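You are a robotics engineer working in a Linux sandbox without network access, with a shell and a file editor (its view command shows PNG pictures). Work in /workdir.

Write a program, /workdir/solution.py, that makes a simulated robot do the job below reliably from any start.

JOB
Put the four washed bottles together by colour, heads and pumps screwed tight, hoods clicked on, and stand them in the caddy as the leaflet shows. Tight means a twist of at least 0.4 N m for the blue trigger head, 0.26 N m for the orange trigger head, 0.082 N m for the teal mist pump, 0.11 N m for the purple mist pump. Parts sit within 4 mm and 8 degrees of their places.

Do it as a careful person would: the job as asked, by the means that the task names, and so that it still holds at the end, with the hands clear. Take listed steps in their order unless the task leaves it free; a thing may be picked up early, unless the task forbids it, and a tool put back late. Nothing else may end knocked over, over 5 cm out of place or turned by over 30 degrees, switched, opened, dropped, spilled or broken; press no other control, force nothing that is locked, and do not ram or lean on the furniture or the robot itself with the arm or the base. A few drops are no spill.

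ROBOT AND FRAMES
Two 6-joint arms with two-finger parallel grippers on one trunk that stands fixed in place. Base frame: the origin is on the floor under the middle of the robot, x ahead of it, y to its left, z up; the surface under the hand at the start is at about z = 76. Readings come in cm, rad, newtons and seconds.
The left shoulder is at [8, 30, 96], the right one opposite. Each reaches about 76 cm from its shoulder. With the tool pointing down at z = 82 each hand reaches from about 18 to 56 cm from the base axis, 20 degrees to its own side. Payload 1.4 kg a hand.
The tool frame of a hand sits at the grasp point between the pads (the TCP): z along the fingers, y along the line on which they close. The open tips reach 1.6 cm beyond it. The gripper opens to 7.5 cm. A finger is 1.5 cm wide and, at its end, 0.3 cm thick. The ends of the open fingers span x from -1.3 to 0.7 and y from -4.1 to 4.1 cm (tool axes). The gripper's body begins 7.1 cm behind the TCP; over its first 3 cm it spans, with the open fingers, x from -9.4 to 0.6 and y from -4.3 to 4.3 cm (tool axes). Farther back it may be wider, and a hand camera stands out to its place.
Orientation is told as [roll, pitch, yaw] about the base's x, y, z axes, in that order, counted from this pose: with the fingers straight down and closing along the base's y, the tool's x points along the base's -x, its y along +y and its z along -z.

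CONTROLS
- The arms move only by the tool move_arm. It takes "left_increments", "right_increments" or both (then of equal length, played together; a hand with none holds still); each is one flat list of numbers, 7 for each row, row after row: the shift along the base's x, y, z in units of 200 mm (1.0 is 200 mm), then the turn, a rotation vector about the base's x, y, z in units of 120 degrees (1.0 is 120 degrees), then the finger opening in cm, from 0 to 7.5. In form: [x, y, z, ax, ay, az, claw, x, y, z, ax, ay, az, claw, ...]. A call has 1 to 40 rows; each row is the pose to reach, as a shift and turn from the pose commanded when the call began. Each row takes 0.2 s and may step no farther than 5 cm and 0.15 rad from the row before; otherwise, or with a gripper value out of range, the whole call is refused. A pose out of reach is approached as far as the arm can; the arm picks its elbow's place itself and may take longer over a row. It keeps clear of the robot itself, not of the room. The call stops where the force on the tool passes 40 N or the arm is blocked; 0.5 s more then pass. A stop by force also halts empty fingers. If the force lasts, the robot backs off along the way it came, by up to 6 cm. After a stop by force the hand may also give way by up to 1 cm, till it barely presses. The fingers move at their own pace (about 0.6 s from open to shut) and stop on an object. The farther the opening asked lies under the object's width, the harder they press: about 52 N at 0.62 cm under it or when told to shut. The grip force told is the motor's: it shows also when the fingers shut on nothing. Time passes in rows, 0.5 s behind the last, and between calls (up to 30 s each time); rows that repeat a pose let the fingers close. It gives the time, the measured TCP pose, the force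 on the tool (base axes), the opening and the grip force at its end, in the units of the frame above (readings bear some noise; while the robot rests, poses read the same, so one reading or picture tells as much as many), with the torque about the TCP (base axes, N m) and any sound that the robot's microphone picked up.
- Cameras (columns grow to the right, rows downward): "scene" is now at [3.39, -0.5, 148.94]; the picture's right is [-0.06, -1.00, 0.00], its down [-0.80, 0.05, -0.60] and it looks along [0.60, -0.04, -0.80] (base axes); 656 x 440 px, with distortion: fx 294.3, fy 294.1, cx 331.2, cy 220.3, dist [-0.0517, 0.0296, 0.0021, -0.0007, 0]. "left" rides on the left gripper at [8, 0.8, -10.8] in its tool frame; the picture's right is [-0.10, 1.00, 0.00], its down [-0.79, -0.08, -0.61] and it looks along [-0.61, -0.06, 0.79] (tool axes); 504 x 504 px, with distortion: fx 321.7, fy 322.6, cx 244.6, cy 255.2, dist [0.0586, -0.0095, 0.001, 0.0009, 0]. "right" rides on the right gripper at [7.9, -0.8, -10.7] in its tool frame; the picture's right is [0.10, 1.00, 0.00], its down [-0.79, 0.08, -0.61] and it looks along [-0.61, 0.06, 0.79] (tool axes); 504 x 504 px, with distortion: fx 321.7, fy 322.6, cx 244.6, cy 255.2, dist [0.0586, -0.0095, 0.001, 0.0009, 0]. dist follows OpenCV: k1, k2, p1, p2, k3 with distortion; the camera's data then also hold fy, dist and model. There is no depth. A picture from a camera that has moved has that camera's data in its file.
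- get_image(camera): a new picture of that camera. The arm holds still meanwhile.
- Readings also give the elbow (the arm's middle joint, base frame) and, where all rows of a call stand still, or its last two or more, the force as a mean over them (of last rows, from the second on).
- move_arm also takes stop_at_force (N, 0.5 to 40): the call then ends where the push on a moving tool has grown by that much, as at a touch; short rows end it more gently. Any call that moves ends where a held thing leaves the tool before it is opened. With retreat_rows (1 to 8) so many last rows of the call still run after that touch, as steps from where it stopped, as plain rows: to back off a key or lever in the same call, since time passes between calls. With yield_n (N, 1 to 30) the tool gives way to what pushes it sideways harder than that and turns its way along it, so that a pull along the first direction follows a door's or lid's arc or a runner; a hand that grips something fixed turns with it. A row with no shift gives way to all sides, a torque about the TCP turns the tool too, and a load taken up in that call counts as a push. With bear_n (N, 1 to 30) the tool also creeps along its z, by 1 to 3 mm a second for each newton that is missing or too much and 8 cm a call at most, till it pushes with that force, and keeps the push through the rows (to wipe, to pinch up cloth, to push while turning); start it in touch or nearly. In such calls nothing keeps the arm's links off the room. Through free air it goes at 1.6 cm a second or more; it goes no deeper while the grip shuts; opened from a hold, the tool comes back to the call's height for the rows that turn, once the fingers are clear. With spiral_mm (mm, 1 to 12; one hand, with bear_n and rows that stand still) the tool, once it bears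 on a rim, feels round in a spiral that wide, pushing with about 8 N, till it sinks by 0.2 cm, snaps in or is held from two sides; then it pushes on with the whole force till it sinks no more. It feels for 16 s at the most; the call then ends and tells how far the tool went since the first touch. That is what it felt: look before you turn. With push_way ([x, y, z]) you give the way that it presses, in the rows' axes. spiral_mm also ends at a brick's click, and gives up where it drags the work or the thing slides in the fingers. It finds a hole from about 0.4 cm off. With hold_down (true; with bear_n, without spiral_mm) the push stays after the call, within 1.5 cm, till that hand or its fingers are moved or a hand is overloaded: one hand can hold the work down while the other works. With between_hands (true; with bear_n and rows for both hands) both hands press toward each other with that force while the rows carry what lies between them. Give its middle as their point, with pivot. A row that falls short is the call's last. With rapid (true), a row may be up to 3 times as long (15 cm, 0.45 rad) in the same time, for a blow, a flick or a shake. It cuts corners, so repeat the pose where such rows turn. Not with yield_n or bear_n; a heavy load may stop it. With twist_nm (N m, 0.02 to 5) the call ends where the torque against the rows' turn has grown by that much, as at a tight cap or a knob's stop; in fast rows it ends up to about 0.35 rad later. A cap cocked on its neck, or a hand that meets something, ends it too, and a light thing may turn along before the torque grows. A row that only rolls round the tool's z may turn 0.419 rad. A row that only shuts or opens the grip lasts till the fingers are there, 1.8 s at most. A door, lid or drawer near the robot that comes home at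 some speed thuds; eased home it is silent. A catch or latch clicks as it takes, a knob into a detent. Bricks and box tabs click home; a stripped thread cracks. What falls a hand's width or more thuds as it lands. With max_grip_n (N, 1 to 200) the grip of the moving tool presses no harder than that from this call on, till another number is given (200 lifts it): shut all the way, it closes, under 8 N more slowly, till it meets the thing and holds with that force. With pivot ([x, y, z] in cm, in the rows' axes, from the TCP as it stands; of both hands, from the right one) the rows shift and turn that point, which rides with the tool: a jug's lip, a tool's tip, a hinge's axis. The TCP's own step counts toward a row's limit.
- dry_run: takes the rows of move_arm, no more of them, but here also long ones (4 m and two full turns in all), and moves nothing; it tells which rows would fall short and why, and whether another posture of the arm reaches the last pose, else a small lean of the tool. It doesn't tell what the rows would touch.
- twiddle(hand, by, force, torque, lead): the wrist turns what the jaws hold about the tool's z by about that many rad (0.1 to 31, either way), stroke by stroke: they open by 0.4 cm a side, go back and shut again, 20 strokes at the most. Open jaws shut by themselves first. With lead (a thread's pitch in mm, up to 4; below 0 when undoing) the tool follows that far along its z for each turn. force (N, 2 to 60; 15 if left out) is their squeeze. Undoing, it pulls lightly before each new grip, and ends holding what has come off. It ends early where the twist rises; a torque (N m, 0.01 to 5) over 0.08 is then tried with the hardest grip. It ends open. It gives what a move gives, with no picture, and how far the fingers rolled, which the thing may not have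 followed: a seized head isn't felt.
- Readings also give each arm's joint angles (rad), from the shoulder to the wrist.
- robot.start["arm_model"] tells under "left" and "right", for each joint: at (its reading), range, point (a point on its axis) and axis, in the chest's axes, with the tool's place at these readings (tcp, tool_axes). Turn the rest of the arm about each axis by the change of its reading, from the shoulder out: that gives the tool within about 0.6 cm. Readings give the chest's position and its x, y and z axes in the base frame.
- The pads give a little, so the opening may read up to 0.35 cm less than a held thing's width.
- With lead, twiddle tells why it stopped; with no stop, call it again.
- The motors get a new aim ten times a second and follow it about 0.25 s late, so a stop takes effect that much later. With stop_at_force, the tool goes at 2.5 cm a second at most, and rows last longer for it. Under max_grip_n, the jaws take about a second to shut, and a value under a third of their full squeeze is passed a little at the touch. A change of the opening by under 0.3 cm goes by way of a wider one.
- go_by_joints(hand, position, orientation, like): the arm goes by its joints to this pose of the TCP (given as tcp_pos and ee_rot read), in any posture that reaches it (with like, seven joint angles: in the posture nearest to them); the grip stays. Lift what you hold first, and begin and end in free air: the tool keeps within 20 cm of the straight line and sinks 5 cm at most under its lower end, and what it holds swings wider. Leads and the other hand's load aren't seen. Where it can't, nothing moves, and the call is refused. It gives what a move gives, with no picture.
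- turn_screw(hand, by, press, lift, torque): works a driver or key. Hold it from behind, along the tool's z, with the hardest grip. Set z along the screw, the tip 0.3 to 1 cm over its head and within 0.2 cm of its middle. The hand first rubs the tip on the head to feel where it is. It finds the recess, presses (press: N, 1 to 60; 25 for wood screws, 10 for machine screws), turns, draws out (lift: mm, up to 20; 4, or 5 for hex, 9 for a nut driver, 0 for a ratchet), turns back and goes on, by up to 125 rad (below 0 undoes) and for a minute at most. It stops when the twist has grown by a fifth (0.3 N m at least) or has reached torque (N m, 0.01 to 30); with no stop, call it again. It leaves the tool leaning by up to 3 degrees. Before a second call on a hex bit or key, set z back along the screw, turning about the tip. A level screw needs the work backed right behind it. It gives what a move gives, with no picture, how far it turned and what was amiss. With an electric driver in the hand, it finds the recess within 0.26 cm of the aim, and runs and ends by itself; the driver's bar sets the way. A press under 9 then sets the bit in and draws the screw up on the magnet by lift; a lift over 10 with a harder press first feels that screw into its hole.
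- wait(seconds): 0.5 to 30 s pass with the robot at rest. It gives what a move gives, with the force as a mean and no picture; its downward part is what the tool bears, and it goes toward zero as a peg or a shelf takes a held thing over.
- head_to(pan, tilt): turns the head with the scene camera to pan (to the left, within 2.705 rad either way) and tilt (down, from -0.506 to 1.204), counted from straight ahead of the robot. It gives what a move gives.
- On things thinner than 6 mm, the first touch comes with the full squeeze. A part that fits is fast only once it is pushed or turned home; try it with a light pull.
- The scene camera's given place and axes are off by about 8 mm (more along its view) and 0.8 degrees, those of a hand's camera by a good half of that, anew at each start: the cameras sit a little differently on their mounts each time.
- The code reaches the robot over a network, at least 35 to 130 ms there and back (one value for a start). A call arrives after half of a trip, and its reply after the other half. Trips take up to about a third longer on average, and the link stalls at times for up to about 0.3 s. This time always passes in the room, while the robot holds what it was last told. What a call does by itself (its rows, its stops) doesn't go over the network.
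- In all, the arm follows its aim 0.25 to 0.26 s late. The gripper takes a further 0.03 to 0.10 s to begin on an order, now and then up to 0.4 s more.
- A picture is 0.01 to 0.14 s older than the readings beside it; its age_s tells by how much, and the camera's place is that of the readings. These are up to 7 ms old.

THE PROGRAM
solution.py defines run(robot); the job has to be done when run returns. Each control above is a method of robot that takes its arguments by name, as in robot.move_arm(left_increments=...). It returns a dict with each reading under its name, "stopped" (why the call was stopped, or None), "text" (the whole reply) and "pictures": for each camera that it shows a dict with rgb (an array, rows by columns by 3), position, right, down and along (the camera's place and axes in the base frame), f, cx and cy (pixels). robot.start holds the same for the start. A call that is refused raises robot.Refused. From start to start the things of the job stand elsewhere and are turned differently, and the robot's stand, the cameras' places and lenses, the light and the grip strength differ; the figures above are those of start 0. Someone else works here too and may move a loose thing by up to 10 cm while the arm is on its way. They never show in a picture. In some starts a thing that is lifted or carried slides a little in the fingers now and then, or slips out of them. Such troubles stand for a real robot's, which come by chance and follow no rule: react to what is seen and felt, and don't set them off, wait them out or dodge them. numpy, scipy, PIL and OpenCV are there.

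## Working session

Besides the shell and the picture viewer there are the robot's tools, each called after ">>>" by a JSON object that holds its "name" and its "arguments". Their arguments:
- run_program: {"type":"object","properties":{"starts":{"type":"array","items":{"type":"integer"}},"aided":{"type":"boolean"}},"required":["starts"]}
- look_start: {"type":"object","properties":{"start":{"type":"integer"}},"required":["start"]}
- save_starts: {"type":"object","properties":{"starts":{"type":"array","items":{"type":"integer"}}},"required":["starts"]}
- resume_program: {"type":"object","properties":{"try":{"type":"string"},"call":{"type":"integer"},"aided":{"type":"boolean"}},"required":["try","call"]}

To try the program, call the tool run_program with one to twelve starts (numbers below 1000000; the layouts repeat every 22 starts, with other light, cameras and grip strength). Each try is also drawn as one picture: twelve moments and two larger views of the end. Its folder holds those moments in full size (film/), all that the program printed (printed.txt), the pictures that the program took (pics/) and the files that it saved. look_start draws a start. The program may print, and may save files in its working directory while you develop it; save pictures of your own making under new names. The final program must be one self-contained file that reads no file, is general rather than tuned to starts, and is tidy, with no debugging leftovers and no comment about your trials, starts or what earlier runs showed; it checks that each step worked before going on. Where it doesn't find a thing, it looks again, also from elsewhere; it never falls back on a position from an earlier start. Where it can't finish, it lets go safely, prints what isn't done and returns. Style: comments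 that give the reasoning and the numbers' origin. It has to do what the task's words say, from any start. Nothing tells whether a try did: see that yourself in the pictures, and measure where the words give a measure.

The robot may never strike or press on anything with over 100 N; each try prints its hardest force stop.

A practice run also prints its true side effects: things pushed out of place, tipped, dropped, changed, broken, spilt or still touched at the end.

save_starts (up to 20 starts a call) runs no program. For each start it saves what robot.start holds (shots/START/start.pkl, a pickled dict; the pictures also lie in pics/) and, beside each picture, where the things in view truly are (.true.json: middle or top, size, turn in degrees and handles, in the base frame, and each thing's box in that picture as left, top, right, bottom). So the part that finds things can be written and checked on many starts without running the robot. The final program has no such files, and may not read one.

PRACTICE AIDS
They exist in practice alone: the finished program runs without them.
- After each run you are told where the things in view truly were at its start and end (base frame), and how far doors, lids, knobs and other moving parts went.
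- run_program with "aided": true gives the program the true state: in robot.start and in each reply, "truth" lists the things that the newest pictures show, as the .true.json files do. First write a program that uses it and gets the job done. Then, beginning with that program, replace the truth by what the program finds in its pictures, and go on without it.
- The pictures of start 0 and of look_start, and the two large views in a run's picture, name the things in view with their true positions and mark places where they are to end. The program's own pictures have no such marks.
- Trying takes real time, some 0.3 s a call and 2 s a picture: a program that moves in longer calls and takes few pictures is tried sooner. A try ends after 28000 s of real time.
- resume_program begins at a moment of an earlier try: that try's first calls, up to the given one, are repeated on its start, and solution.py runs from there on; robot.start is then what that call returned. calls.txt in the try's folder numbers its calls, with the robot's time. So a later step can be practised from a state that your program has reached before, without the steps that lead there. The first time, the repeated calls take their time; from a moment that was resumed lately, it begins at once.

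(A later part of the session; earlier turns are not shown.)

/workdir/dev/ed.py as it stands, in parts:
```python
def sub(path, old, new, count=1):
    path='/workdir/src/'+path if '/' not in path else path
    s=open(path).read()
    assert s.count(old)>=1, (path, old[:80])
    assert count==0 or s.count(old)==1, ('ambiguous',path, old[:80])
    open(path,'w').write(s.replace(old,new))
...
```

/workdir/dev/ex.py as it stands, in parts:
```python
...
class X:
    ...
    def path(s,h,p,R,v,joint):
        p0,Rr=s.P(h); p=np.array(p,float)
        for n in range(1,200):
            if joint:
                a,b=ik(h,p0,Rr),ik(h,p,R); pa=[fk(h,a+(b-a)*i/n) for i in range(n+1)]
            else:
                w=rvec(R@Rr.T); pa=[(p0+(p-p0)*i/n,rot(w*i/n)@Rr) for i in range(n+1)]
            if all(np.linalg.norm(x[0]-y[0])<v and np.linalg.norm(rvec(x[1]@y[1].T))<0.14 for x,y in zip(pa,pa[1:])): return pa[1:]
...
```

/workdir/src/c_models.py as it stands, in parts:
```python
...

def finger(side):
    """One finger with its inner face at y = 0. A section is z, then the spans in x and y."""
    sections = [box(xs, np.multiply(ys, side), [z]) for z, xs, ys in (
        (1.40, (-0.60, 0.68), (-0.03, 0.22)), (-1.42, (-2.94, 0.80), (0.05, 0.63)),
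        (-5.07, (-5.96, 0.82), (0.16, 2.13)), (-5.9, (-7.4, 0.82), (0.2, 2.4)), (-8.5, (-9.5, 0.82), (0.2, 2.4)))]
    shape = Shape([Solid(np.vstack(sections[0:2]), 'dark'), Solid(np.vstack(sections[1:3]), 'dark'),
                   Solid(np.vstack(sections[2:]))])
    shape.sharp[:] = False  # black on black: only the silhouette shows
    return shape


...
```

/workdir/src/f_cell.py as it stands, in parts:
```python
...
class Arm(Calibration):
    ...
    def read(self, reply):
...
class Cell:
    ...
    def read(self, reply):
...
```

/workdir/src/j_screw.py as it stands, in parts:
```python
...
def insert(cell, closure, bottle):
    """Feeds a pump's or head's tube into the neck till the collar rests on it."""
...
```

```bash
cd /workdir; cat src/j_screw.py src/k_job.py; cat dev/drv.py dev/w1.py dev/w2.py dev/lib.py
```

```text
# ---------------------------------------------------------------------------------------------
# Screwing. A bottle on the mat just spins along, and beside the upper hand there is no room for
# a second one down there. So one stroke on the mat starts the thread, and the rest is done in
# the air, with the other hand round the bottle.
# ---------------------------------------------------------------------------------------------

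TIGHT = {'blue': 0.4, 'orange': 0.26, 'teal': 0.082, 'purple': 0.11}  # N m, from the job
AIR_STROKE = 2.4


def on_neck(closure, bottle):
    T = inv(bottle.pose) @ closure.pose
    return bottle.standing and norm(T[:2, 3]) < 0.5 and abs(T[2, 3] - LOOSE[closure.kinds[0]]) < 0.7 and T[2, 2] > 0.98


def insert(cell, closure, bottle):
    """Feeds a pump's or head's tube into the neck till the collar rests on it."""
    kind, (_, neck, lip) = closure.kinds[0], BODIES[bottle.colour]
    drop = lip + 0.6 + TUBE[kind] - LOOSE[kind]  # the tube's tip 0.6 over the lip
    arm, goal = fetch_for(cell, closure, bottle, LOOSE[kind], drop, twisting=2)
    seat = inv(bottle.pose) @ goal
    T = bring(cell, arm, goal, drop, bottle, exactly=True)
    for height in (drop - 2.5, 1.4):
        creep(cell, arm, shifted(T, height * UP))
        sight(cell, arm, bottle)
        axis = inv(bottle.pose) @ closure.pose
        if norm(at(axis, (lip - axis[2, 3]) * UP)[:2]) > neck:
            raise Failed(f'the tube of the {closure} missed the neck')
        T = bottle.pose @ seat @ inv(arm.grip)
        cell.settle(arm, shifted(T, (height - 0.3) * UP), point=arm.grip[:3, 3])
    creep(cell, arm, shifted(T, 0.2 * UP))
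    touch_down(cell, arm, 4)
    if not on_neck(closure, bottle):
        raise Failed(f'the {closure} does not sit on its neck')


def turn(cell, arm, by, speed=1.0, **options):
    """Turns what is held clockwise about its own axis."""
    angles = np.linspace(0, by, int(abs(by) / 0.05) + 2)[1:]
    return cell.follow(arm, arm.posture(arm.held.pose @ spin(2, -angles) @ inv(arm.grip)), speed, **options)


def turning_room(arm, thing, tool, obstacles):
    """How far back and how far on an arm can turn a standing thing with that grasp."""
    found = []
    for way in (-1, 1):
        q = arm.posture(thing.pose @ spin(2, -way * np.arange(1, 44) * 0.1) @ tool)
        free = (leeway(q) > 0.1) & (clearance(arm, q, 3.0, obstacles) > 0.4)
        found.append(0.1 * np.argmin(np.r_[free, False]))
    return found


def twisting_pick(cell, thing, bottle):
    """A grasp from straight above that can turn a pump or head through the longest stroke."""
    # The collar sinks as it is screwed on, so the fingertips keep that much farther off the shoulder.
    others = FIXTURES + cell.loose(thing, bottle)
    obstacles, found = others + [(bottle.shape, shifted(bottle.pose, 0.6 * UP))] * (thing is not bottle), []
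    for arm in cell.free_arms():
        grasps = Grasps(thing.shape, thing.pose, 3000, Goal(thing.pose, 3, from_above=True))
        grasps.keep(grasps.twists)
        for pick in find_picks(arm, thing.shape, thing.pose, 3, obstacles, grasps)[:12]:
            back, on = turning_room(arm, thing, pick.tool, others)
            found.append((pick.merit + 3 * min(back + on, MAT_STROKE) + 0.3 * on, pick))
    if not found:
        raise Failed(f'no hand reaches the {thing} from above')
    return max(found, key=lambda f: f[0])[1]


def start_thread(cell, closure, bottle):
    """Turns a pump or head that sits on its neck till the bottle hangs from it."""
    arm, kind, obstacles = cell.holder(closure), closure.kinds[0], FIXTURES + cell.loose(closure, bottle)
    if arm and not (arm.pick.twists and sum(turning_room(arm, closure, inv(arm.grip), obstacles)) > 2.8):
        return let_go(cell, arm)
    if not arm:
        pick = twisting_pick(cell, closure, bottle)
        grasp(cell, closure, pick)
        arm = pick.arm
    park(cell, cell.other(arm))
    see_held(cell, arm, look(cell, arm))
    for force in (10, 14, 18):
        back, on = turning_room(arm, closure, inv(arm.grip), obstacles)
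        back = min(back, max(MAT_STROKE - on, 0))
        arm.refuge = None
        turn(cell, arm, -back)
        touch_down(cell, arm, 5)
        turn(cell, arm, min(back + on, MAT_STROKE), bear_n=force, push_way=[0, 0, -1])
        down, standing = arm.pose, closure.pose @ pose(-LOOSE[kind] * UP)
        creep(cell, arm, shifted(down, 3 * UP))
        view, supports = cell.hand_view(arm), []
        see_held(cell, arm, view)
        for bottle.pose in (closure.pose @ pose(-STARTED[kind] * UP), standing):
            level(bottle)
            cover = without_spin(bottle, spread(0.15, 0.7))
            supports.append(Fit([view], [(bottle.shape, bottle.pose)], bottle.middle, cover, in_the_way(cell, bottle), 3).support)
        cell.note('text', 'hanging, standing', supports)
        if supports[0] > max(supports[1], 0.7):
            bottle.kinds += (kind,)
            cell.things.remove(closure)
            arm.held, arm.grip = bottle, arm.grip @ pose(-STARTED[kind] * UP)
            return arm.locate()
        arm.refuge = shifted(down, (TUBE[kind] + 1.5) * UP)
        see_resting(cell, arm, bottle, view)
        creep(cell, arm, pose(bottle.pose[:3, 3] + (LOOSE[kind] + 0.3) * UP, closure.pose[:3, :3]) @ inv(arm.grip))
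    raise Failed(f'the thread of the {closure} does not take')


def find_meeting(cell, arm):
    """A pose in the air for the held bottle, at the start of a stroke, and a Pick for the other
    hand, such that both hands have room all through the stroke. That hand comes a little from
    below, which it can when the bottle's bottom is swung toward it and away from the robot."""
    other, shape, count = cell.other(arm), arm.held.shape, 20000
    places = RNG.uniform([28, -15, 86], [48, 15, 98], (count, 3))
    tilts = RNG.normal([-30 * SIDE[arm.hand], -15, 0], [12, 10, 0], (count, 3)) * DEG
    T = unrolled(arm, arm.base @ pose(places, rot(tilts)), arm.grip)
    sweep = spin(2, np.linspace(AIR_STROKE, -AIR_STROKE, 7) / 2) @ inv(arm.grip)
    ease = leeway(arm.posture(T[:, None] @ sweep[::2])).min(1)
    T, ease = T[np.argsort(-ease)[:count // 2]], -np.sort(-ease)[:count // 2]
    grasps = Grasps(shape, pose(99 * UP), 30000, handles=['body'])
    height, lean = grasps.tool[:, 2, 3], np.arccos(-grasps.tool[:, 2, 2])
    grasps.keep((height > 2.2) & (height < (3.3 if shape.round else 4.5)) & (lean > (95 if shape.round else 80) * DEG)
                & (grasps.merit > grasps.merit.max() - 0.2))
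    i, k = RNG.integers(len(T), size=60000), RNG.integers(len(grasps.tool), size=60000)
    tools = T[i] @ grasps.tool[k]
    ease = np.minimum(ease[i], np.minimum(*(leeway(other.posture(backed(tools, back))) for back in (0, 7))))
    obstacles, best = FIXTURES + cell.loose(arm.held), (0.8, None)
    for j in np.argsort(-2 * np.minimum(ease, 0.35) - T[i, 2, 2] - RNG.uniform(0, 0.1, len(i)))[:300]:
        holding = other.posture(np.array([backed(tools[j], back) for back in (0, 3.5, 7)]))
        turning = arm.posture(T[i[j]] @ sweep)
        gap = min(clearance(other, holding, FULL_OPEN, obstacles + arm.shapes(turning[0])).min(),
                  clearance(arm, turning, arm.opening, obstacles + other.shapes(holding[0], FULL_OPEN)).min(),
                  gaps(carry(T[i[j]], shape.skin(0.7)), obstacles, 2).min())
        best = (gap, j) if ease[j] > 0.1 and gap > best[0] else best
        if best[0] > 1.7:
            break
    if best[1] is None:
        raise Failed('no room for both hands at the bottle')
    pick = Pick(other, grasps, k[best[1]], 0, 0)
    pick.tool, pick.opening = spin(2, -AIR_STROKE / 2) @ pick.tool, FULL_OPEN
    return T[i[best[1]]] @ spin(2, AIR_STROKE / 2), pick


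def tighten(cell, bottle):
    """Screws a started pump or head home while the other hand holds the bottle."""
    arm = cell.holder(bottle)
    if not (arm and arm.pick.twists):
        poses, _, stays = stations(cell, bottle)
        if not stays:
            stand(cell, bottle, poses[0])
        pick = twisting_pick(cell, bottle, bottle)
        take(cell, bottle, pick)
        arm = pick.arm
    other = cell.other(arm)
    start, pick = find_meeting(cell, arm)
    park(cell, other)
    cell.jaws(other, FULL_OPEN)
    travel(cell, arm, arm.posture(start @ inv(arm.grip)))
    see_held(cell, arm, cell.hand_view(arm))
    travel(cell, other, other.posture(backed(bottle.pose @ pick.tool, 6.5)))
    start, view = arm.pose, cell.hand_view(other)
    doubt = spread(0.2, 1) + other.doubt(other.q, bottle.middle) + arm.doubt(arm.q, bottle.middle)
    if not refit(cell, bottle, [view], 2 * doubt, 4):
        raise Failed(f'the {other.hand} hand does not see the {bottle}')
    other.pick, other.refuge = pick, other.pose
    come_in(cell, other, bottle.pose @ pick.tool)
    screw_home(cell, arm, start, pick.width)
    bottle.tight = True
    arm.grip = arm.grip @ pose((STARTED[bottle.kinds[1]] - SEAT[bottle.kinds[1]]) * UP)
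    retreat(cell, other)
    park(cell, other)


def screw_home(cell, arm, start, width):
    """The twist rises over the thread's last 30 degrees and then meets a hard stop. It is read to
    some 0.1 N m, so the aim lies well above what the job asks. The holding hand grips only so hard
    that it slips at a little more (at 0.47 times force times width), which spares the thread."""
    other = cell.other(arm)
    aim = 1.5 * TIGHT[arm.held.colour] + 0.2
    for _ in range(8):
        cell.jaws(other, 0, (aim + 0.25) / (0.47 * width / 100))
        if abs(other.opening - width + 0.1) > 0.4:
            raise Failed(f'the {other.hand} hand missed the {arm.held}')
        done, careful, reached = 0.0, 0, 0
        while done < AIR_STROKE - 0.1:
            before = arm.pose
            if careful:
                stopped = turn(cell, arm, 0.05)
            else:
                stopped = turn(cell, arm, AIR_STROKE - done, 0.7, twist_nm=0.22)
            done += max(norm(rotvec(arm.pose[:3, :3] @ before[:3, :3].T)), 0.04)
            twist = (arm.torque - other.torque) @ arm.held.pose[:3, 2] / 2
            cell.note('text', f'twist {twist:.2f} done {done:.2f}')
            careful = 3 if stopped or twist > 0.2 else max(careful - 1, 0)
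            reached = reached + 1 if twist > aim else 0
            if reached == 2:
                return
        cell.jaws(other, FULL_OPEN)
        turn(cell, arm, -norm(rotvec(arm.pose[:3, :3] @ start[:3, :3].T)))
        cell.settle(arm, start, 0.15, at(arm.grip, 3 * UP))
    raise Failed(f'the {arm.held} does not come tight')


# ---------------------------------------------------------------------------------------------
# The job
# ---------------------------------------------------------------------------------------------

def click_on(cell, hood, bottle):
    """Presses a hood over its pump till it is heard to snap, which takes 8 to 10 N. One that is
    held a little askew does not snap; let go, it rights itself under the shut fingertips."""
    def snaps(*forces):
        for force in forces:
            if 'snap' not in cell.heard:
                touch_down(cell, arm, force)
        return 'snap' in cell.heard
    arm, goal = fetch_for(cell, hood, bottle, HOOD_SEAT, 2.5, from_above=True)
    T = bring(cell, arm, goal, 2.5, bottle)
    cell.heard = ''
    creep(cell, arm, shifted(T, 1.0 * UP))
    cell.settle(arm, shifted(T, 0.8 * UP))
    if not snaps(6, 12, 16):
        touch_down(cell, arm, 3)
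        let_go(cell, arm)
        cell.jaws(arm, 0.6)
        top = pose(at(bottle.pose, (HOOD_SEAT + hood.shape.high[2] + FINGERTIP) * UP), T[:3, :3])
        cell.settle(arm, shifted(top, 1.2 * UP))
        snapped = snaps(6, 12, 16, 20)
        if not snapped:
            raise Failed(f'the {hood} does not click on')
    bottle.kinds += ('hood',)
    cell.things.remove(hood)
    if arm.held:
        arm.held = bottle
        let_go(cell, arm)
    else:
        retreat(cell, arm)


def place_in_caddy(bottle):
    """The leaflet shows both nozzles pointing to the left."""
    return pose([0, HOLES[bottle.colour][0], CADDY_FLOOR]) @ spin(2, np.pi / 2)


def stowed(bottle):
    """The job allows 4 mm and 8 degrees. A hole leaves its bottle only 1 mm of play, so one that
    looks down in it is in its place; the nozzle's turn is seen to about 2 degrees."""
    T = inv(place_in_caddy(bottle)) @ bottle.pose
    return norm(T[:3, 3]) < 0.6 and T[2, 2] > np.cos(5 * DEG) and (bottle.round or T[0, 0] > np.cos(5 * DEG))


def stow(cell, bottle):
    T, depth = place_in_caddy(bottle), CADDY_TOP - CADDY_FLOOR
    arm, goal = fetch(cell, bottle, Goal(turned(T) if bottle.round else T, depth + 0.6))
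    T = bring(cell, arm, goal, depth + 0.6, exactly=True)
    cell.line(arm, shifted(T, 0.3 * UP), stop_at_force=12)
    touch_down(cell, arm, 4)
    if bottle.pose[2, 3] > CADDY_FLOOR + depth / 3:  # caught on the hole's rim
        cell.move(arm, [[0] * 6] * 4, bear_n=10, push_way=[0, 0, -1], spiral_mm=4)
        cell.note('text', 'SPIRAL', bottle.pose[:3, 3])
        touch_down(cell, arm, 4)
    sight(cell, arm, None)
    if bottle.pose[2, 3] > CADDY_FLOOR + depth / 3:
        raise Failed(f'the {bottle} does not go into its hole')
    let_go(cell, arm)
    if not cell.other(arm).parked:
        see_resting(cell, cell.other(arm), bottle, look(cell, cell.other(arm)))
    if not stowed(bottle):
        raise Failed(f'the {bottle} does not stand right in the caddy')


def next_step(cell, colour):
    """What is to be done next for one colour: a description, the function and its things."""
    bottle, closure, hood = (cell.part(colour, kind) for kind in ('body', CLOSURE[colour], 'hood'))
    for thing in filter(None, (bottle, closure, hood)):
        if thing.missing:
            return f'find the {thing}', give_up, thing
    if closure:
        return f'screw the {closure} on', start_thread if on_neck(closure, bottle) else insert, closure, bottle
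    if not bottle.tight:
        return f'tighten the {colour} {CLOSURE[colour]}', tighten, bottle
    if hood:
        return f'click the {hood} on', click_on, hood, bottle
    if cell.holder(bottle) or not stowed(bottle):
        return f'stand the {bottle} in the caddy', stow, bottle


def give_up(_, thing):
    raise Failed(f'the {thing} is nowhere to be seen')


def get_ready(cell):
    """Raises the hands out of the head's view, and finds the furniture and the hand cameras' places."""
    for arm in cell.arms.values():
        cell.line(arm, shifted(arm.pose, max(0, 97.5 - arm.pose[2, 3]) * UP), 1)
        cell.follow(arm, densely([arm.q, PARKED]))
    for pan, tilt in ((None, None), (0, 0.9), (-0.3, 0.9), (0.3, 0.9), (0, 0.65)):
        if pan is not None:
            cell.read(cell.robot.head_to(pan=pan, tilt=tilt))
        if cell.find_kit():
            break
    else:
        raise Failed('the caddy is nowhere to be seen')
    for arm in cell.arms.values():
        any(cell.find_fingers(arm) for _ in range(3))


def work(cell):
    """Takes the colours in the leaflet's order, pumps before heads. After three failures with one
    it goes on to the others and comes back, since one thing may lie in another's way."""
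    failures, in_a_row, checked = dict.fromkeys(CLOSURE, 0), 0, False
    while True:
        left = [colour for colour in CLOSURE if failures[colour] < 12 and next_step(cell, colour)]
        if checked and not left:
            return
        colour = min(left, key=lambda c: failures[c] // 3, default=None)
        try:
            for arm in cell.arms.values():
                retreat(cell, arm) if in_a_row else None
                if arm.held and (arm.held.colour != colour or in_a_row > 1):
                    set_aside(cell, arm)
            if colour:
                find_missing(cell)
                what, step, *things = next_step(cell, colour) or (None, None)
                cell.note('text', 'STEP', what)
                step and step(cell, *things)
            else:
                look_over(cell)
            in_a_row, checked = 0, not colour
        except Failed as reason:
            print(f'{reason}; trying again')
            cell.note('text', 'FAILED', reason)
            in_a_row += 1
            for c in [colour] if colour else failures:
                failures[c] += 1
            checked = in_a_row > 40


def look_over(cell):
    """A last look at the caddy, with the hands clear afterwards."""
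    view = look_at(cell, cell.free_arms(), area((-3, 3), (-13, 13)) + 6 * UP, 30)
    for bottle in cell.things if view else ():
        if not bottle.missing and stowed(bottle):
            level(bottle)
            bottle.missing = not refit(cell, bottle, [view], resting(bottle, 0.15, 3), least=0.55)
    park(cell, *cell.arms.values())


def run(robot):
    cell = Cell(robot)
    try:
        get_ready(cell)
        survey(cell, cell.things, overview(cell))
        work(cell)
    except Failed as reason:
        print(reason)
    undone = [step[0] for step in (next_step(cell, colour) for colour in CLOSURE) if step]
    print('Not done: ' + ', '.join(undone) if undone else 'All four bottles stand finished in the caddy.')
# development driver: logging, overlays, checkpoints
import lib
from lib import *
import traceback,contextlib
LOG=None
CAP=dict(t=1100,fails=7,steps=999,until=None)
class Stop(BaseException): pass
def P(*a):
    print(*a,file=LOG,flush=True)
class Logged:
    def __init__(s,robot,n=0): s.r=robot; s.start=robot.start; s.Refused=robot.Refused; s.n=n; s.truth={}; s.keep(robot.start); s.npic=0; s.t0=None
    def keep(s,r):
        for o in r.get('truth') or []: s.truth[o['name']]=o
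    def __getattr__(s,name):
        f=getattr(s.r,name)
        def call(**k):
            s.n+=1; r=f(**k); s.keep(r)
            if r.get('t') is not None:
                if s.t0 is None: s.t0=r['t']
                if r['t']-s.t0>CAP['t']: raise Stop('time cap')
            if name=='get_image': s.npic+=1; P(f' #{s.n} pic {k["camera"]}'); return r
            hs=[h for h in SIDE if h+'_increments' in k or k.get('hand')==h]
            o={a:b for a,b in k.items() if 'incr' not in a}
            ex=[l for l in r['text'].split('\n') if not l.startswith(('left_','right_','chest','head pan','t:','left joints','right joints'))]
            P(f" #{s.n} t{r.get('t')} {name if name!='move_arm' else ''}",*[f"{h[0]} n{len(k.get(h+'_increments',[]))//7} p{r[h+'_tcp_pos']} F{r[h+'_ft_force']} T{r[h+'_torque']} o{r[h+'_opening']}/{r[h+'_grip_force']}" for h in hs],o or '',ex or '', 'STOP '+r['stopped'] if r.get('stopped') else '')
            return r
        return call
NF=[0,0,0]
START=int(os.getcwd().split('start')[-1]) if 'start' in os.getcwd() else 0
def note(self,what,*args):
    if what=='text':
        P('  ',*args)
        if args[0]=='STEP':
            NF[1]+=1; P(f'   cpu {time.process_time():.0f}'); checkpoint(self,f's{NF[1]}',reply={k:v for k,v in self.reply.items() if k!='pictures'})
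            if NF[1]>CAP['steps'] or CAP['until'] and CAP['until'](self,args[1]): raise Stop('step cap')
        if args[0]=='FAILED':
            NF[2]+=1; checkpoint(self,f'f{NF[2]}',reply={k:v for k,v in self.reply.items() if k!='pictures'})
            if NF[2]>=CAP['fails']: raise Stop('failure cap')
        return
    if what=='pick': return P('   PICK',args[0],desc(args[1],args[0].pose),*args[2:])
    thing,views,fit=args
    NF[0]+=1; T=fit.move@thing.pose
    st=step_between(thing.pose,T,thing.middle); tr=''
    if self.robot.truth:
        try:
            o=self.robot.truth[NAMES[thing.kinds[0]](thing.colour)]; sh=model(thing.colour,thing.kinds[:1],False)
            tr=f"TRUE err{at(T,(sh.low+sh.high)/2)-at(inv(kit_true(START)),o['centre'])} tilt{o.get('tilt')}"
        except KeyError: pass
    P(f'  fit{NF[0]} {thing} n{fit.count} sup{fit.support:.2f} d{st[:3]} r{(st[3:]/DEG).round(1)} -> {T[:3,3]} ax{T[:3,2]}',tr)
    ims=[]
    for v in views[:4]:
        uv,d=v.project(thing.middle[None]); w=float(np.clip(v.f/d[0]*(np.ptp(thing.shape.corners[:,2])+4),60,400)); sc=400/w
        try: im=overlay(v,[(thing.shape,T)],sc,(uv[0,0]-w/2,uv[0,1]-w/2,w,w),px=4)
        except Exception: continue
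        if im.size: ims.append(label(im,f'{NF[0]} #{self.robot.n} {thing} {fit.support:.2f}'))
    os.makedirs('fits',exist_ok=True)
    try: grid(ims,len(ims),f'fits/{NF[0]:03d}.jpg')
    except Exception: pass
Cell.note=note
def checkpoint(cell,name,**extra):
    st={k:v for k,v in vars(cell).items() if k not in('robot','reply','views')}
    pickle.dump((cell.robot.n,st,extra),open(f'cp_{name}.pkl','wb')); P(f'CHECKPOINT {name} call {cell.robot.n}')
def restore(robot,run,name):
    n,st,extra=pickle.load(open(f'/workdir/runs/{run}/cp_{name}.pkl','rb'))
    robot.n=n; cell=Cell(robot); vars(cell).update(st); cell.read(robot.start if 'left_opening' in robot.start else extra['reply']); return cell,extra
def main(work):
    def run(robot):
        global LOG
        LOG=open('log.txt','w'); t=time.process_time()
        try: work(Logged(robot))
        except Stop as e: P('STOPPED',e); print('dev stop:',e)
        except Exception: P(traceback.format_exc()); print(traceback.format_exc()[-600:])
        import resource; P('cpu',time.process_time()-t,'MB',resource.getrusage(resource.RUSAGE_SELF).ru_maxrss//1024)
    return run
def from_truth(cell):
    tr=cell.robot.truth; c=tr['purple mist pump']['centre']; K=pose([round((c[0]+4-44.5)/5)*5+44.5,round((c[1]+27)/5)*5,0]); cell.K=K
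    for c in CLOSURE:
        for k in ('body',CLOSURE[c])+(('hood',) if CLOSURE[c]=='pump' else ()):
            t=Thing(c,k); o=tr[NAMES[k](c)]; cell.things.append(t)
            if o.get('tilt',9)<2: t.pose=upright_pose(o,k,K)
def tru(cell,*things):
    for c,k in things:
        o=cell.robot.truth[NAMES[k](c)]; P('   TRUE',c,k,at(inv(cell.K),o['centre']),'yaw',o['yaw'],'tilt',o['tilt'],o['foot_top_z'])
from lib import *
def cp(s,name='surveyed',run=None):
    run=run or glob.glob(f'/workdir/runs/02[012]_start{s}')[0].split('/')[-1]
    n,st,extra=pickle.load(open(f'/workdir/runs/{run}/cp_{name}.pkl','rb'))
    cell=Cell(FakeRobot(s%22)); vars(cell).update(st); cell.read(extra['reply']); return cell,run
def agree(cell,view,thing,T):
    towards=at(inv(T),view.pose[:3,3])-thing.shape.centre
    points,white,_=(t[np.argmax(SIDES@towards)] for t in looks(thing.shape))
    points=carry(T,points[~white]); n=len(points)
    points=points[view.shows(points,[(s,A,.3) for s,A in FURNITURE+cell.loose(thing)+[(TRAY,TRAY_POSE)]])]
    return len(points)/n,len(points),lookup(view.paint(thing.colour),view.project(points)[0]).mean() if len(points) else 0
if __name__=='__main__':
  R=[];att=[]
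  for s in range(22):
    if s==15: continue
    cell,run=cp(s); views,_=load_survey(run)
    for t in cell.things:
        if t.pose[2,2]<.9: att.append(f"{s}:{t.colour[0]}{t.kinds[0][:2]} t{np.degrees(np.arccos(t.pose[2,2])):.0f} r{np.degrees(np.arctan2(t.pose[2,1],-t.pose[2,0])):.0f} p{t.pose[:3,3].round(1)}")
        for k,v in enumerate(views):
            sh,n,a=agree(cell,v,t,t.pose); u=RNG.uniform(0,7)
            if n>=8 and sh>.4:
                b=agree(cell,v,t,shifted(t.pose,3*np.array([np.cos(u),np.sin(u),0])))
                R.append((a,b[2],s,k,str(t),n,norm(v.pose[:3,3]-t.middle)))
  R.sort(); print(len(R)); [print(np.round(r[:2],2),*r[2:6],round(r[6])) for r in R[:14]]
  print(np.percentile([r[0] for r in R],[1,5,25,50]),np.percentile([r[1] for r in R],[25,50,75,90]))
  print('\n'.join(att))
from w1 import *
def sim_move(cell,th,goal):
    for k in range(4):
        t=time.time(); p,direct=find_route(cell,th,goal)
        if p is None: print('   FAIL',th,th.pose[:3,3],f'{time.time()-t:.1f}s'); return False
        if VERB or not direct or p.merit<8: print('  ',th,'' if direct else 'STOP',desc(p,th.pose),f'{time.time()-t:.1f}s')
        th.pose=p.goal
        if direct: return True
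    print('   LOOP',th)
VERB='-v' in sys.argv
def job(s):
    cell,run=cp(s); print('start',s)
    for c,k in CLOSURE.items():
        b,cl=cell.part(c,'body'),cell.part(c,k)
        stays,T,m=stations(cell,b)
        if not len(T): print('   no station',c); continue
        if VERB: print('  st',stays,len(T),m.max().round(1),T[:,:2,3].min(0),T[:,:2,3].max(0))
        if not stays and not sim_move(cell,b,Goal(turned(T,8),3,np.repeat(m,8))): b.pose=T[0]
        if not sim_move(cell,cl,Goal(turned(b.pose@pose([0,0,LOOSE[k]]),48),TUBE[k]+1.75,twisting=2)): cl.pose=b.pose@pose([0,0,LOOSE[k]])
        b.pose=cl.pose@pose([0,0,-LOOSE[k]]); b.kinds+=(k,); b.tight=True; cell.things.remove(cl)
        if k=='pump':
            h=cell.part(c,'hood')
            sim_move(cell,h,Goal(turned(b.pose@pose([0,0,HOOD_SEAT])),2.8,from_above=True))
            b.kinds+=('hood',); cell.things.remove(h)
        G=pose([0,HOLES[c][0],CADDY_FLOOR])@spin(2,np.pi/2)
        sim_move(cell,b,Goal(turned(G) if b.round else G,4.1))
if __name__=='__main__':
    for s in sys.argv[1:]:
        if s[0]!='-': job(int(s))
# loads src/*.py into one namespace (as the final file will be)
import os
os.environ.setdefault('OPENBLAS_NUM_THREADS','1')
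import glob,pickle,time,sys
for _f in sorted(glob.glob('/workdir/src/*.py')): exec(compile(open(_f).read(),_f,'exec'),globals())
from logs import load,grid,label
np.set_printoptions(precision=2,suppress=True,linewidth=170)
def overlay(v,parts,sc=1,crop=None,blockers=(),col=(0,255,0),px=3,im=None,gain=True):
    if im is None:
        g=min(2.2,200/np.percentile(v.rgb,97)) if gain else 1
        im=cv2.resize(np.clip(v.rgb[...,::-1]*max(g,1),0,255).astype(np.uint8),None,fx=sc,fy=sc,interpolation=cv2.INTER_CUBIC)
    if parts:
        t=Trace(v,parts,np.zeros(3),list(blockers),px)
        for u in t.uv: cv2.circle(im,tuple(np.round(((u+.5)*sc-.5)*4).astype(int)),2 if sc<2 else 4,col,-1,cv2.LINE_AA,2)
    if crop is not None:
        x,y,w,h=[int(c*sc) for c in crop]; im=cv2.copyMakeBorder(im,2000,2000,2000,2000,0)[2000+y:2000+y+h,2000+x:2000+x+w].copy()
    return im
KITXY={}
for s in range(22):
    import json
    for c in ('scene','left','right'):
        for o in json.load(open(f'/workdir/shots/{s}/pics/000_{c}.true.json'))['things']:
            KITXY.setdefault(s,{})[o['name']]=o
TRUE=KITXY
def kit_true(s):
    c=TRUE[s%22]['purple mist pump']['centre']; return pose([round((c[0]+4-44.5)/5)*5+44.5,round((c[1]+27)/5)*5,0])
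def ortho(v,K,origin,du,dv,w,h,res=10):
    u,t=np.meshgrid(np.arange(int(w*res))/res,np.arange(int(h*res))/res)
    P=np.array(origin)+u[...,None]*np.array(du)+t[...,None]*np.array(dv)
    uv,_=v.project(carry(K,P.reshape(-1,3)))
    return cv2.remap(v.rgb,uv.reshape(u.shape+(2,)).astype(np.float32),None,cv2.INTER_CUBIC)
def toolpose(s,h): return pose(s[h+'_tcp_pos'],Rotation.from_euler('xyz',s[h+'_ee_rot']).as_matrix())@TOOL_DOWN
def thing_pose(o):
    return pose(o['centre'])@spin(2,o['yaw']*DEG)
def regviews(name,s,pick=lambda l:True):
    L=load(name); out,mounts=pickle.load(open(f'/workdir/runs/{name}/reg.pkl','rb')); K=kit_true(s); R=[]
    for i,l in enumerate(L):
        if i not in out or not pick(l): continue
        v=View(l['pic'],out[i][0]); v.i,v.log,v.tool,v.name=i,l,out[i][1],name
        if l['cam']!='scene':
            I=inv(mounts[l['cam']]); v.robot=[(x,A,.15) for x,A in fingers(I,l['state'][l['cam']+'_opening'])]+[(PALM,I,.3),(Shape([Solid(box((-9,1),(-12,12),(-9,-6.3)))]),I,0)]
        v.truth={o['name']:{**o,'centre':at(inv(K),o['centre'])} for o in list(TRUE[s%22].values())+list(l.get('truth') or []) if 'centre' in o}
        R.append(v)
    return R
NAMES={'body':lambda c:f"{c} {'sprayer' if c in('blue','orange') else 'mister'} body",'head':lambda c:f'{c} trigger head','pump':lambda c:f'{c} mist pump','hood':lambda c:f'{c} spray hood'}
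def upright_pose(o,kind,K):
    c=at(inv(K),o['centre']); z=o['foot_top_z'][0]
    if kind in('body','hood'): return pose([c[0],c[1],ground(c) if z<76.8 else z])
    if kind=='pump': return pose([c[0],c[1],o['foot_top_z'][1]-3.2])
    T=pose([c[0],c[1],o['foot_top_z'][1]-5.3])@spin(2,np.pi+o['yaw']*DEG); return T@pose([-.6,0,0])
class FakeRobot:
    def __init__(s,start): s.start=pickle.load(open(f'/workdir/shots/{start}/start.pkl','rb'))
def fake_cell(s):
    cell=Cell(FakeRobot(s)); K=kit_true(s); cell.arms={h:Arm(h,inv(K)) for h in SIDE}; cell.read(cell.reply)
    for a in cell.arms.values(): a.q=PARKED.copy(); a.locate()
    for t in cell.things:
        o=TRUE[s%22][NAMES[t.kinds[0]](t.colour)]
        if o.get('tilt',9)<2: t.pose=upright_pose(o,t.kinds[0],K)
    return cell
def getthing(cell,c,k): return [t for t in cell.things if t.colour==c and t.kinds[0]==k][0]
def desc(p,T):
    if p is None: return None
    f=lambda A:f"tilt{np.degrees(np.arccos(-A[2,2])):.0f} az{np.degrees(np.arctan2(A[1,2],A[0,2])):.0f} p{A[:3,3].round(1)} lw{leeway(p.arm.posture(A)):.2f}"
    return f"{p.arm.hand} {p.what} m{p.merit:.1f} op+{p.opening-p.width:.1f} z{p.tool[2,3]:.1f} | {f(T@p.tool)}"+(f" -> {f(p.goal@p.tool)}" if p.goal is not None else '')
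def load_survey(run):
    views,truth=pickle.load(open(f'/workdir/runs/{run}/views.pkl','rb'))
    for v in views: v.tones=v.tones.astype(np.float32); v.rgb=v.rgb.astype(np.float32)
    return views,truth
def truth_err(th,T,s,truth=None):
    o=(truth or TRUE[s%22])[NAMES[th.kinds[0]](th.colour)]; K=kit_true(s); sh=model(th.colour,th.kinds[:1],False)
    c=at(T,(sh.low+sh.high)/2)-at(inv(K),o['centre']); return norm(c),np.degrees(np.arccos(np.clip(T[2,2],-1,1)))-o.get('tilt',0)
```

```bash
cd /workdir; cat dev/ed.py; python - <<'E'
import sys; sys.path.insert(0,'dev')
from ed import *
sub('c_models.py' if 'def finger(side)' in open('src/c_models.py').read() else 'b_arm.py' if 'def finger(side)' in open('src/b_arm.py').read() else 'a_geom.py',"def finger(side):","FINGERTIP = 1.4  # how far the fingers reach beyond the TCP\n\n\ndef finger(side):")
E
grep -n "FINGERTIP\|(1.40, (-0.60" src/*.py; cat src/g_sight.py
```

```text
def sub(path, old, new, count=1):
    path='/workdir/src/'+path if '/' not in path else path
    s=open(path).read()
    assert s.count(old)>=1, (path, old[:80])
    assert count==0 or s.count(old)==1, ('ambiguous',path, old[:80])
    open(path,'w').write(s.replace(old,new))
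def between(path,a,b,new):
    path='/workdir/src/'+path if '/' not in path else path
    s=open(path).read(); i=s.index(a); j=s.index(b,i) if b else len(s)
    open(path,'w').write(s[:i]+new+s[j:])
src/c_models.py:7:FINGERTIP = 1.4  # how far the fingers reach beyond the TCP
src/c_models.py:13:        (1.40, (-0.60, 0.68), (-0.03, 0.22)), (-1.42, (-2.94, 0.80), (0.05, 0.63)),
src/k_job.py:24:        top = pose(at(bottle.pose, (HOOD_SEAT + hood.shape.high[2] + FINGERTIP) * UP), T[:3, :3])


# ---------------------------------------------------------------------------------------------
# Looking for things
# ---------------------------------------------------------------------------------------------

def look_at(cell, arms, points, distance, earlier=(), without=(), beside=()):
    """A picture of points from about that distance, by whichever of arms shows most of them from
    a side that the earlier views have not. None if no hand can get there. The other arm is parked
    first, unless it is at work; beside is then the room that it needs."""
    target, count, found = points.mean(0), 8000, []
    for arm in arms:
        blockers = FURNITURE + cell.loose(*without) + cell.other(arm).shapes() * bool(beside)
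        ways = at(spin(2, RNG.uniform(-np.pi, np.pi, count)) @ spin(1, RNG.uniform(0.6 if beside else 0.2, 1.3, count)), UP)
        far = distance * RNG.uniform(0.85, 1.4, count)
        # The camera aims below the target, which so stays above the fingers in the picture.
        cameras = (pose(target + far[:, None] * ways, swing(UP, -ways))
                   @ spin(2, RNG.uniform(-np.pi, np.pi, count)) @ spin(0, RNG.uniform(-0.45, -0.1, count)))
        postures = arm.posture(cameras @ inv(arm.mount))
        novelty = np.min([np.sin(angle(ways, v.pose[:3, 3] - target)) for v in earlier] + [np.full(count, 0.9)], 0)
        merits = 1.5 * novelty - far / distance - 0.1 * norm(postures - arm.q, axis=1) + np.minimum(leeway(postures), 0.3)
        usable = (leeway(postures) > 0.12) & (above_bench(cameras @ inv(arm.mount), arm.opening) > 3 + TALLEST * cell.wary)
        chosen = np.flatnonzero(usable)
        chosen = chosen[np.argsort(-merits[chosen] - RNG.uniform(0, 0.7, len(chosen)))[:240 if beside else 80]]
        obstacles = standing_by(cell, arm) + list(beside)
        for i in chosen[clearance(arm, postures[chosen], arm.opening, obstacles) > 1.7][:70] if len(chosen) else ():
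            eye, local = cameras[i, :3, 3], carry(inv(cameras[i]), points)
            slope = local[:, :2] / local[:, 2:]
            seen = (abs(slope) < 0.7).all(1) & (slope[:, 1] < 0.35)
            for shape, T in blockers + fingers(cameras[i] @ inv(arm.mount), arm.opening):
                seen &= shape.entry(T, eye, points - eye) > 1
            found.append((merits[i] + 3 * seen.mean(), arm, postures[i]))
    for _, arm, posture in sorted(found, key=lambda f: -f[0])[:3]:
        try:
            if not beside:
                park(cell, cell.other(arm))
            travel(cell, arm, posture)
            return cell.hand_view(arm)
        except Failed:
            continue


def area(xs, ys):
    return box(np.linspace(*xs, 7), np.linspace(*ys, 7), [MAT_TOP + 1.5])


# Directions spread evenly over the sphere, along a spiral that advances by the golden angle.
SIDES = at(spin(2, 2.39996 * np.arange(160)) @ spin(1, np.arccos(np.linspace(-0.994, 0.994, 160))), UP)


@lru_cache(None)
def looks(shape):
    """How a shape looks from each of SIDES: 56 points spread over what shows, whether each is
    white rather than coloured, and the area shown in cm2. A bottle's label counts as white."""
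    middle, size = (shape.low + shape.high) / 2, norm(shape.high - shape.low) / 2
    grid, found = box(*[np.linspace(-size, size, 60)] * 2, [-300]), []
    for side in SIDES:
        eye, rays = middle + 300 * side, grid @ swing(UP, side).T
        entries = np.array([solid.entry(eye, rays, -0.04) for solid in shape.solids])
        hits = np.flatnonzero(entries.min(0) < np.inf)
        i = hits[np.linspace(0, len(hits) - 1, 56).astype(int)]
        points, solids = eye + entries[:, i].min(0)[:, None] * rays[i], entries[:, i].argmin(0)
        white = np.array([solid.paint not in HUES for solid in shape.solids])[solids]
        if shape.handles[0][0] == 'body':
            white |= abs(points[:, 2] / shape.solids[1].high[2] - 0.37) < 0.25
        found.append((points, white, len(hits) * (2 * size / 59) ** 2))
    return [np.array(column) for column in zip(*found)]


class Evidence:
    """What each pixel of a view says for (up to 1) or against (down to -1) a part being there."""

    CELL = 3  # what lies behind a pixel is worked out for every third one

    def __init__(self, view, known):
        self.view, self.eye, self.maps = view, view.pose[:3, 3], {}
        v, u = np.mgrid[1:view.size[1]:self.CELL, 1:view.size[0]:self.CELL]
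        self.rays, self.grid = view.rays(np.c_[u.ravel(), v.ravel()]), u.shape
        floor = (MAT_TOP - self.eye[2]) / np.minimum(self.rays[:, 2], -1e-3)
        points = self.eye + floor[:, None] * self.rays
        on_bench = within(points, (BENCH_X[0], BENCH_Y[0], 0), (BENCH_X[1], BENCH_Y[1], 99))
        plain = self.entry([(PUMP_RACK, HOME, 0.1), (HEAD_RACK, HOME, 0.1), (TRAY, TRAY_POSE, 0.1)])
        # Caddy, leaflet and clutter bear the job's colours too, and so may what lies beyond the bench.
        busy = self.entry([(s, T, 0.3) for s, T in [(CADDY, HOME), (LEAFLET, HOME)] + CLUTTER])
        self.trust = self.full(np.where((busy > plain) | (busy > floor) & on_bench, 1, 0.4))
        self.depth = np.minimum(plain, busy + 0.5)
        self.leave_out([(s, view.pose @ T, grow + 0.1) for s, T, grow in view.robot] + [(s, T, 0.25) for s, T in known])
        # White shows where it is unlike the mat or the bench behind it.
        self.white = np.zeros_like(self.trust)
        for level in (MAT_TOP, BENCH_TOP):
            behind = self.full(on_bench & (ground(points) == level) & (self.depth == np.inf)) > 0
            if behind.sum() > 500:
                tints = view.tints[behind]
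                nearer = norm(tints[:, :2] - np.median(tints[::7, :2], 0), axis=1) - norm(tints[:, :2], axis=1)
                self.white[behind] = np.minimum(np.maximum(nearer / 0.15, -0.8), 0.8 * ramp(tints[:, 2], -0.3, 0.1))

    def entry(self, shapes):
        return np.min([s.entry(T, self.eye, self.rays, grow) for s, T, grow in shapes], 0)

    def leave_out(self, shapes):
        self.depth[self.entry(shapes) < np.inf] = 0
        self.maps = {}

    def full(self, coarse):
        return cv2.resize(np.float32(coarse.reshape(self.grid)), tuple(self.view.size), interpolation=cv2.INTER_NEAREST)

    def map(self, colour):
        """For each pixel: the evidence for that colour, that for white, and how far one sees there."""
        if colour not in self.maps:
            own, coloured = self.view.paint(colour), np.max([self.view.paint(c) for c in HUES], 0)
            # Another paint may be another thing in front, or a gleam, so it speaks less against this one.
            against = (1 - own) * (1 - 0.7 * np.maximum(coloured, self.white))
            values = np.dstack([own * self.trust - 0.7 * against, 0.5 * self.white * (1 - coloured) - 0.3 * own])
            self.maps[colour] = np.dstack([cv2.GaussianBlur(values, (0, 0), 1), np.where(self.view.lit, self.full(self.depth), 0)])
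        return self.maps[colour]

    def rays_through(self, colour, count):
        """Rows of the eye and a ray through a random pixel of that colour."""
        value, _, front = np.moveaxis(self.map(colour), -1, 0)
        pixels = np.argwhere((value > 0.5) & (front > 0))[:, ::-1]
        pixels = pixels[RNG.integers(len(pixels), size=count)] if len(pixels) > 3 else pixels[:0]
        return np.c_[np.tile(self.eye, (len(pixels), 1)), self.view.rays(pixels)]

    def at(self, points, colour, white=False):
        """The evidence at points, and whether each is in sight."""
        uv, depth = self.view.project(points)
        values = lookup(self.map(colour), uv)
        seen = (depth < values[..., 2]) & (depth > 2) & (uv > 0).all(-1) & (uv < self.view.size).all(-1)
        return np.where(white, values[..., 1], values[..., 0]) * seen, seen

    def of(self, thing, T):
        """For a thing at poses T: the evidence summed over its picture, that at its coloured points
        alone, and the number of these that are in sight."""
        towards = at(inv(T), self.eye) - thing.shape.centre
        points, white, size = (table[np.argmax(towards @ SIDES.T, -1)] for table in looks(thing.shape))
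        values, seen = self.at(carry(T, points), thing.colour, white)
        return np.array([values.sum(-1) * size / np.maximum(norm(towards, axis=-1), 12),
                         (values * ~white).sum(-1), (seen & ~white).sum(-1)])


def weigh(evidences, thing, T):
    return sum(e.of(thing, T) for e in evidences)


def laid(shape, guesses):
    """Poses from rows of x, y, yaw, tilt, roll and a height, or 0 for lying on mat or bench."""
    x, y, yaw, tilt, roll, height = guesses.T
    T = pose(np.c_[x, y, 0 * x]) @ spin(2, yaw) @ spin(1, tilt) @ spin(2, roll)
    corners = carry(T, shape.corners[::3])
    T[:, 2, 3] = np.where(height > 0, height, (ground(corners) - corners[..., 2]).max(1))
    return T


def ways_to_rest(thing):
    """Each as the mean and spread of the tilt in degrees, the height (see laid; None for any), how
    many poses of that kind are tried on the edges, and a handicap for the rarer kinds."""
    leaning = (90, 50, None, 6, 0.04)
    return {'body': [(0, 0, 0, 2, 0), (0, 0, CADDY_FLOOR, 1, 0.03), (95, 7, 0, 4, 0), leaning],
            'hood': [(0, 0, 0, 2, 0), (90, 0, 0, 3, 0.02), leaning],
            'pump': [(0, 0, PUMP_RACK.high[2], 1, 0), (100, 8, 0, 4, 0), (0, 0, MAT_TOP + LOOSE['pump'], 1, 0.01), leaning],
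            'head': [(0, 0, HEAD_RACK.high[2], 2, 0), (98, 9, 0, 8, 0), (180, 0, 0, 2, 0.03),
                     (0, 0, MAT_TOP + LOOSE['head'], 2, 0.01), leaning]}[thing.kinds[0]]


def first_guesses(thing, evidences, way):
    """Random poses of one kind, each covering a pixel of the thing's colour."""
    tilt, loose, height, wanted, _ = way
    count = 60000 if height is None else 700 * wanted + 500
    eyes, rays = np.hsplit(np.vstack([e.rays_through(thing.colour, count // len(evidences)) for e in evidences]), 2)
    if height is None and len(rays):
        # With the height unknown, only spots count that have the colour in the other views too.
        spots = eyes + rays * (RNG.uniform(BENCH_TOP, 92, (len(rays), 1)) - eyes[:, 2:]) / rays[:, 2:]
        agreed = sum(e.at(spots, thing.colour)[0] for e in evidences) + RNG.uniform(0, 1.5, len(spots))
        spots = np.tile(spots[np.argsort(-agreed)[:1500]], (6, 1))
    points, white, _ = looks(thing.shape)
    n, own = len(spots if height is None and len(rays) else rays), points[~white]
    roll = RNG.choice([-90, 90], n) + RNG.normal(0, loose, n)  # a head lies on its side
    guesses = np.c_[np.zeros((n, 2)), RNG.uniform(-np.pi, np.pi, n), RNG.normal(tilt, loose, n) * DEG, roll * DEG,
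                    np.full(n, 1 if height is None else height)]
    if n:
        T = laid(thing.shape, guesses)
        points = (T[:, :3, :3] @ own[RNG.integers(len(own), size=n), :, None])[..., 0] + T[:, :3, 3]
        if height is None:
            guesses[:, [0, 1, 5]] += spots - points
        else:
            guesses[:, :2] = (eyes + rays * (points - eyes)[:, 2:] / rays[:, 2:] - points)[:, :2]
    return guesses


def candidates(thing, evidences, way, obstacles):
    """The likeliest poses of one kind by colour: the best first guesses, bettered by random steps."""
    shape, (tilt, loose, height, wanted, _) = thing.shape, way
    marks = np.array([[0, 0, 0], [3 * (not thing.round), 0, shape.high[2]]])

    def distinct(guesses, scores, count):
        best = np.argsort(-scores)[:1500]
        chosen, guesses, scores, places = [], guesses[best], scores[best], carry(laid(shape, guesses[best]), marks)
        while len(chosen) < count and scores.max() > 0:
            chosen.append(scores.argmax())
            scores[norm(places - places[chosen[-1]], axis=2).max(1) < 0.15 * shape.high[2] + 0.6] = 0
        return guesses[chosen]

    guesses = first_guesses(thing, evidences, way)
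    if not len(guesses):
        return []
    scores = weigh(evidences, thing, laid(shape, guesses))[0]
    for size, kept in ((1.2, 40), (1, 24), (0.8, 14), (0.6, 8), (0.5, 6), (0.4, 4), (0.3, 4), (0.2, 4)):
        guesses = distinct(guesses, scores, kept * wanted)
        if not len(guesses):
            return []
        steps = RNG.normal(size=(8 + 160 // kept, len(guesses), 6)) * size * [0.5, 0.5, 0.3, 0.2, 0.25, 0.6 * (height is None)]
        steps[0] = 0
        trials = guesses + steps
        trials[..., 3] = np.clip(trials[..., 3], (tilt - 2 * loose) * DEG, (tilt + 2 * loose) * DEG)
        scores = weigh(evidences, thing, laid(shape, trials.reshape(-1, 6)))[0].reshape(len(steps), -1)
        guesses, scores = trials[scores.argmax(0), np.arange(len(guesses))], scores.max(0)
    # What is raised or leans needs something to rest on, and nothing reaches deep into something else.
    points = carry(laid(shape, guesses), shape.skin(1.0))
    if height != 0:
        scores[gaps(points, obstacles, 2, False).min(1) > 1.2] = 0
    if not height:
        scores[gaps(points, FURNITURE, 2).min(1) < -1] = 0
    return laid(shape, distinct(guesses, scores, wanted))


def search(cell, thing, evidences):
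    """Colours propose poses, and edges choose among them. Leaves the thing at the best pose and
    returns True if that is convincing, else at the most colourful one, or at None."""
    views, found = [e.view for e in evidences], []
    blockers = [(s, T, 0.03) for s, T in FURNITURE + cell.loose(thing)]
    for way in ways_to_rest(thing):
        for guess in candidates(thing, evidences, way, FIXTURES + cell.loose(thing)):
            thing.pose = guess
            for shift, turn in ((0.4, 9), (0.3, 6), (0.2, 3)):
                cover = spread(shift, turn) if way[1] else resting(thing, shift, turn)
                sight = unit(thing.middle - views[-1].pose[:3, 3])  # along it, one view tells least
                cover[:3, :3] += np.outer(sight, sight) * (3 * shift) ** 2 * (way[2] is None)
                fit = Fit(views, [(thing.shape, thing.pose)], thing.middle, without_spin(thing, cover), blockers, 3)
                thing.pose = fit.move @ thing.pose
                if fit.support < 0.7 - 0.03 * turn:
                    break
            score, agreed, seen = weigh(evidences, thing, thing.pose)
            enough = fit.count > 40 and seen > 12 and agreed > 0.2 * seen
            # A wrong pose matches one view more easily than several.
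            single = sum(trace.share for trace in fit.traces) < 1
            found.append((fit.support * enough - way[4] - 0.06 * single, score, thing.pose))
        if found and max(f[0] for f in found) > 0.88:
            break
    # A right pose finds edges under 85 to 100 % of its outline, a wrong one under 75 % at most.
    sure = [f for f in found if f[0] > 0.78]
    cell.note('text', thing, 'search', len(views), np.sort([f[0] for f in found])[::-1][:3])
    thing.pose = (max(sure, key=lambda f: f[0]) if sure else max(found, key=lambda f: f[1], default=[None] * 3))[2]
    return bool(sure)


# The left and right half of the work. Then, for when nothing hints at a thing: the racks, behind
# the caddy, the tray, and the bench's far left, its two ends and its front edge.
AREAS = [area(*spans) for spans in (((-19, 22), (-8, 48)), ((-19, 14), (-46, -8)), ((0, 14), (-38, -14)), ((4, 15), (-16, 16)),
                                    ((8, 34), (-70, -38)), ((12, 36), (6, 46)), ((-19, 10), (-72, -40)),
                                    ((-19, 14), (38, 60)), ((-19, -4), (-20, 20)))]


def overview(cell):
    """Views of everything, from above whatever may stand on the bench."""
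    views, cell.wary = [cell.scene_view()], True
    for hand, points, distance in [('left', AREAS[0], 36)] * 2 + [('right', AREAS[1], 30)] * 2:
        views += filter(None, [look_at(cell, [cell.arms[hand]], points, distance, views)])
    cell.wary = False
    return views


def survey(cell, lost, views):
    """Finds the things in lost, first in the views given, then from as many further places as it
    takes. Those that stay unseen are left without a pose."""
    for thing in lost:
        thing.pose, thing.missing, thing.inspected = None, True, False
    lost, areas = sorted(lost, key=lambda t: -t.shape.high[2]), itertools.cycle(AREAS[2:])
    for count in range(16):
        # A thing may still be rolling or toppling, so a fresh view is not tied to old ones.
        evidences = [Evidence(view, cell.loose(*lost)) for view in views[-3 if count else 0:]]
        for recent in [evidences, evidences[-2:], evidences[-1:]][:min(count, 2) + 1]:
            # What is found is left out of the evidence, which may clear the way for another part of its colour.
            colours = set(CLOSURE)
            while colours:
                tried, colours = [t for t in lost if t.colour in colours], set()
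                for thing in tried:
                    hint = thing.pose if recent is not evidences else None
                    if search(cell, thing, recent):
                        lost.remove(thing)
                        thing.missing = False
                        colours.add(thing.colour)
                        for evidence in evidences:
                            evidence.leave_out([(thing.shape, thing.pose, 0.25)])
                    elif hint is not None:
                        thing.pose = hint
        if not lost:
            return
        thing = lost[count // 3 % len(lost)]
        if thing.pose is not None and count % 4 < 3:
            points, distance = carry(thing.pose, thing.shape.skin(1.5)), 21
        else:
            points, distance = next(areas), 26
        views = views + list(filter(None, [look_at(cell, cell.free_arms(), points, distance, views[-3:], lost)]))
    for thing in lost:
        thing.pose = None
```

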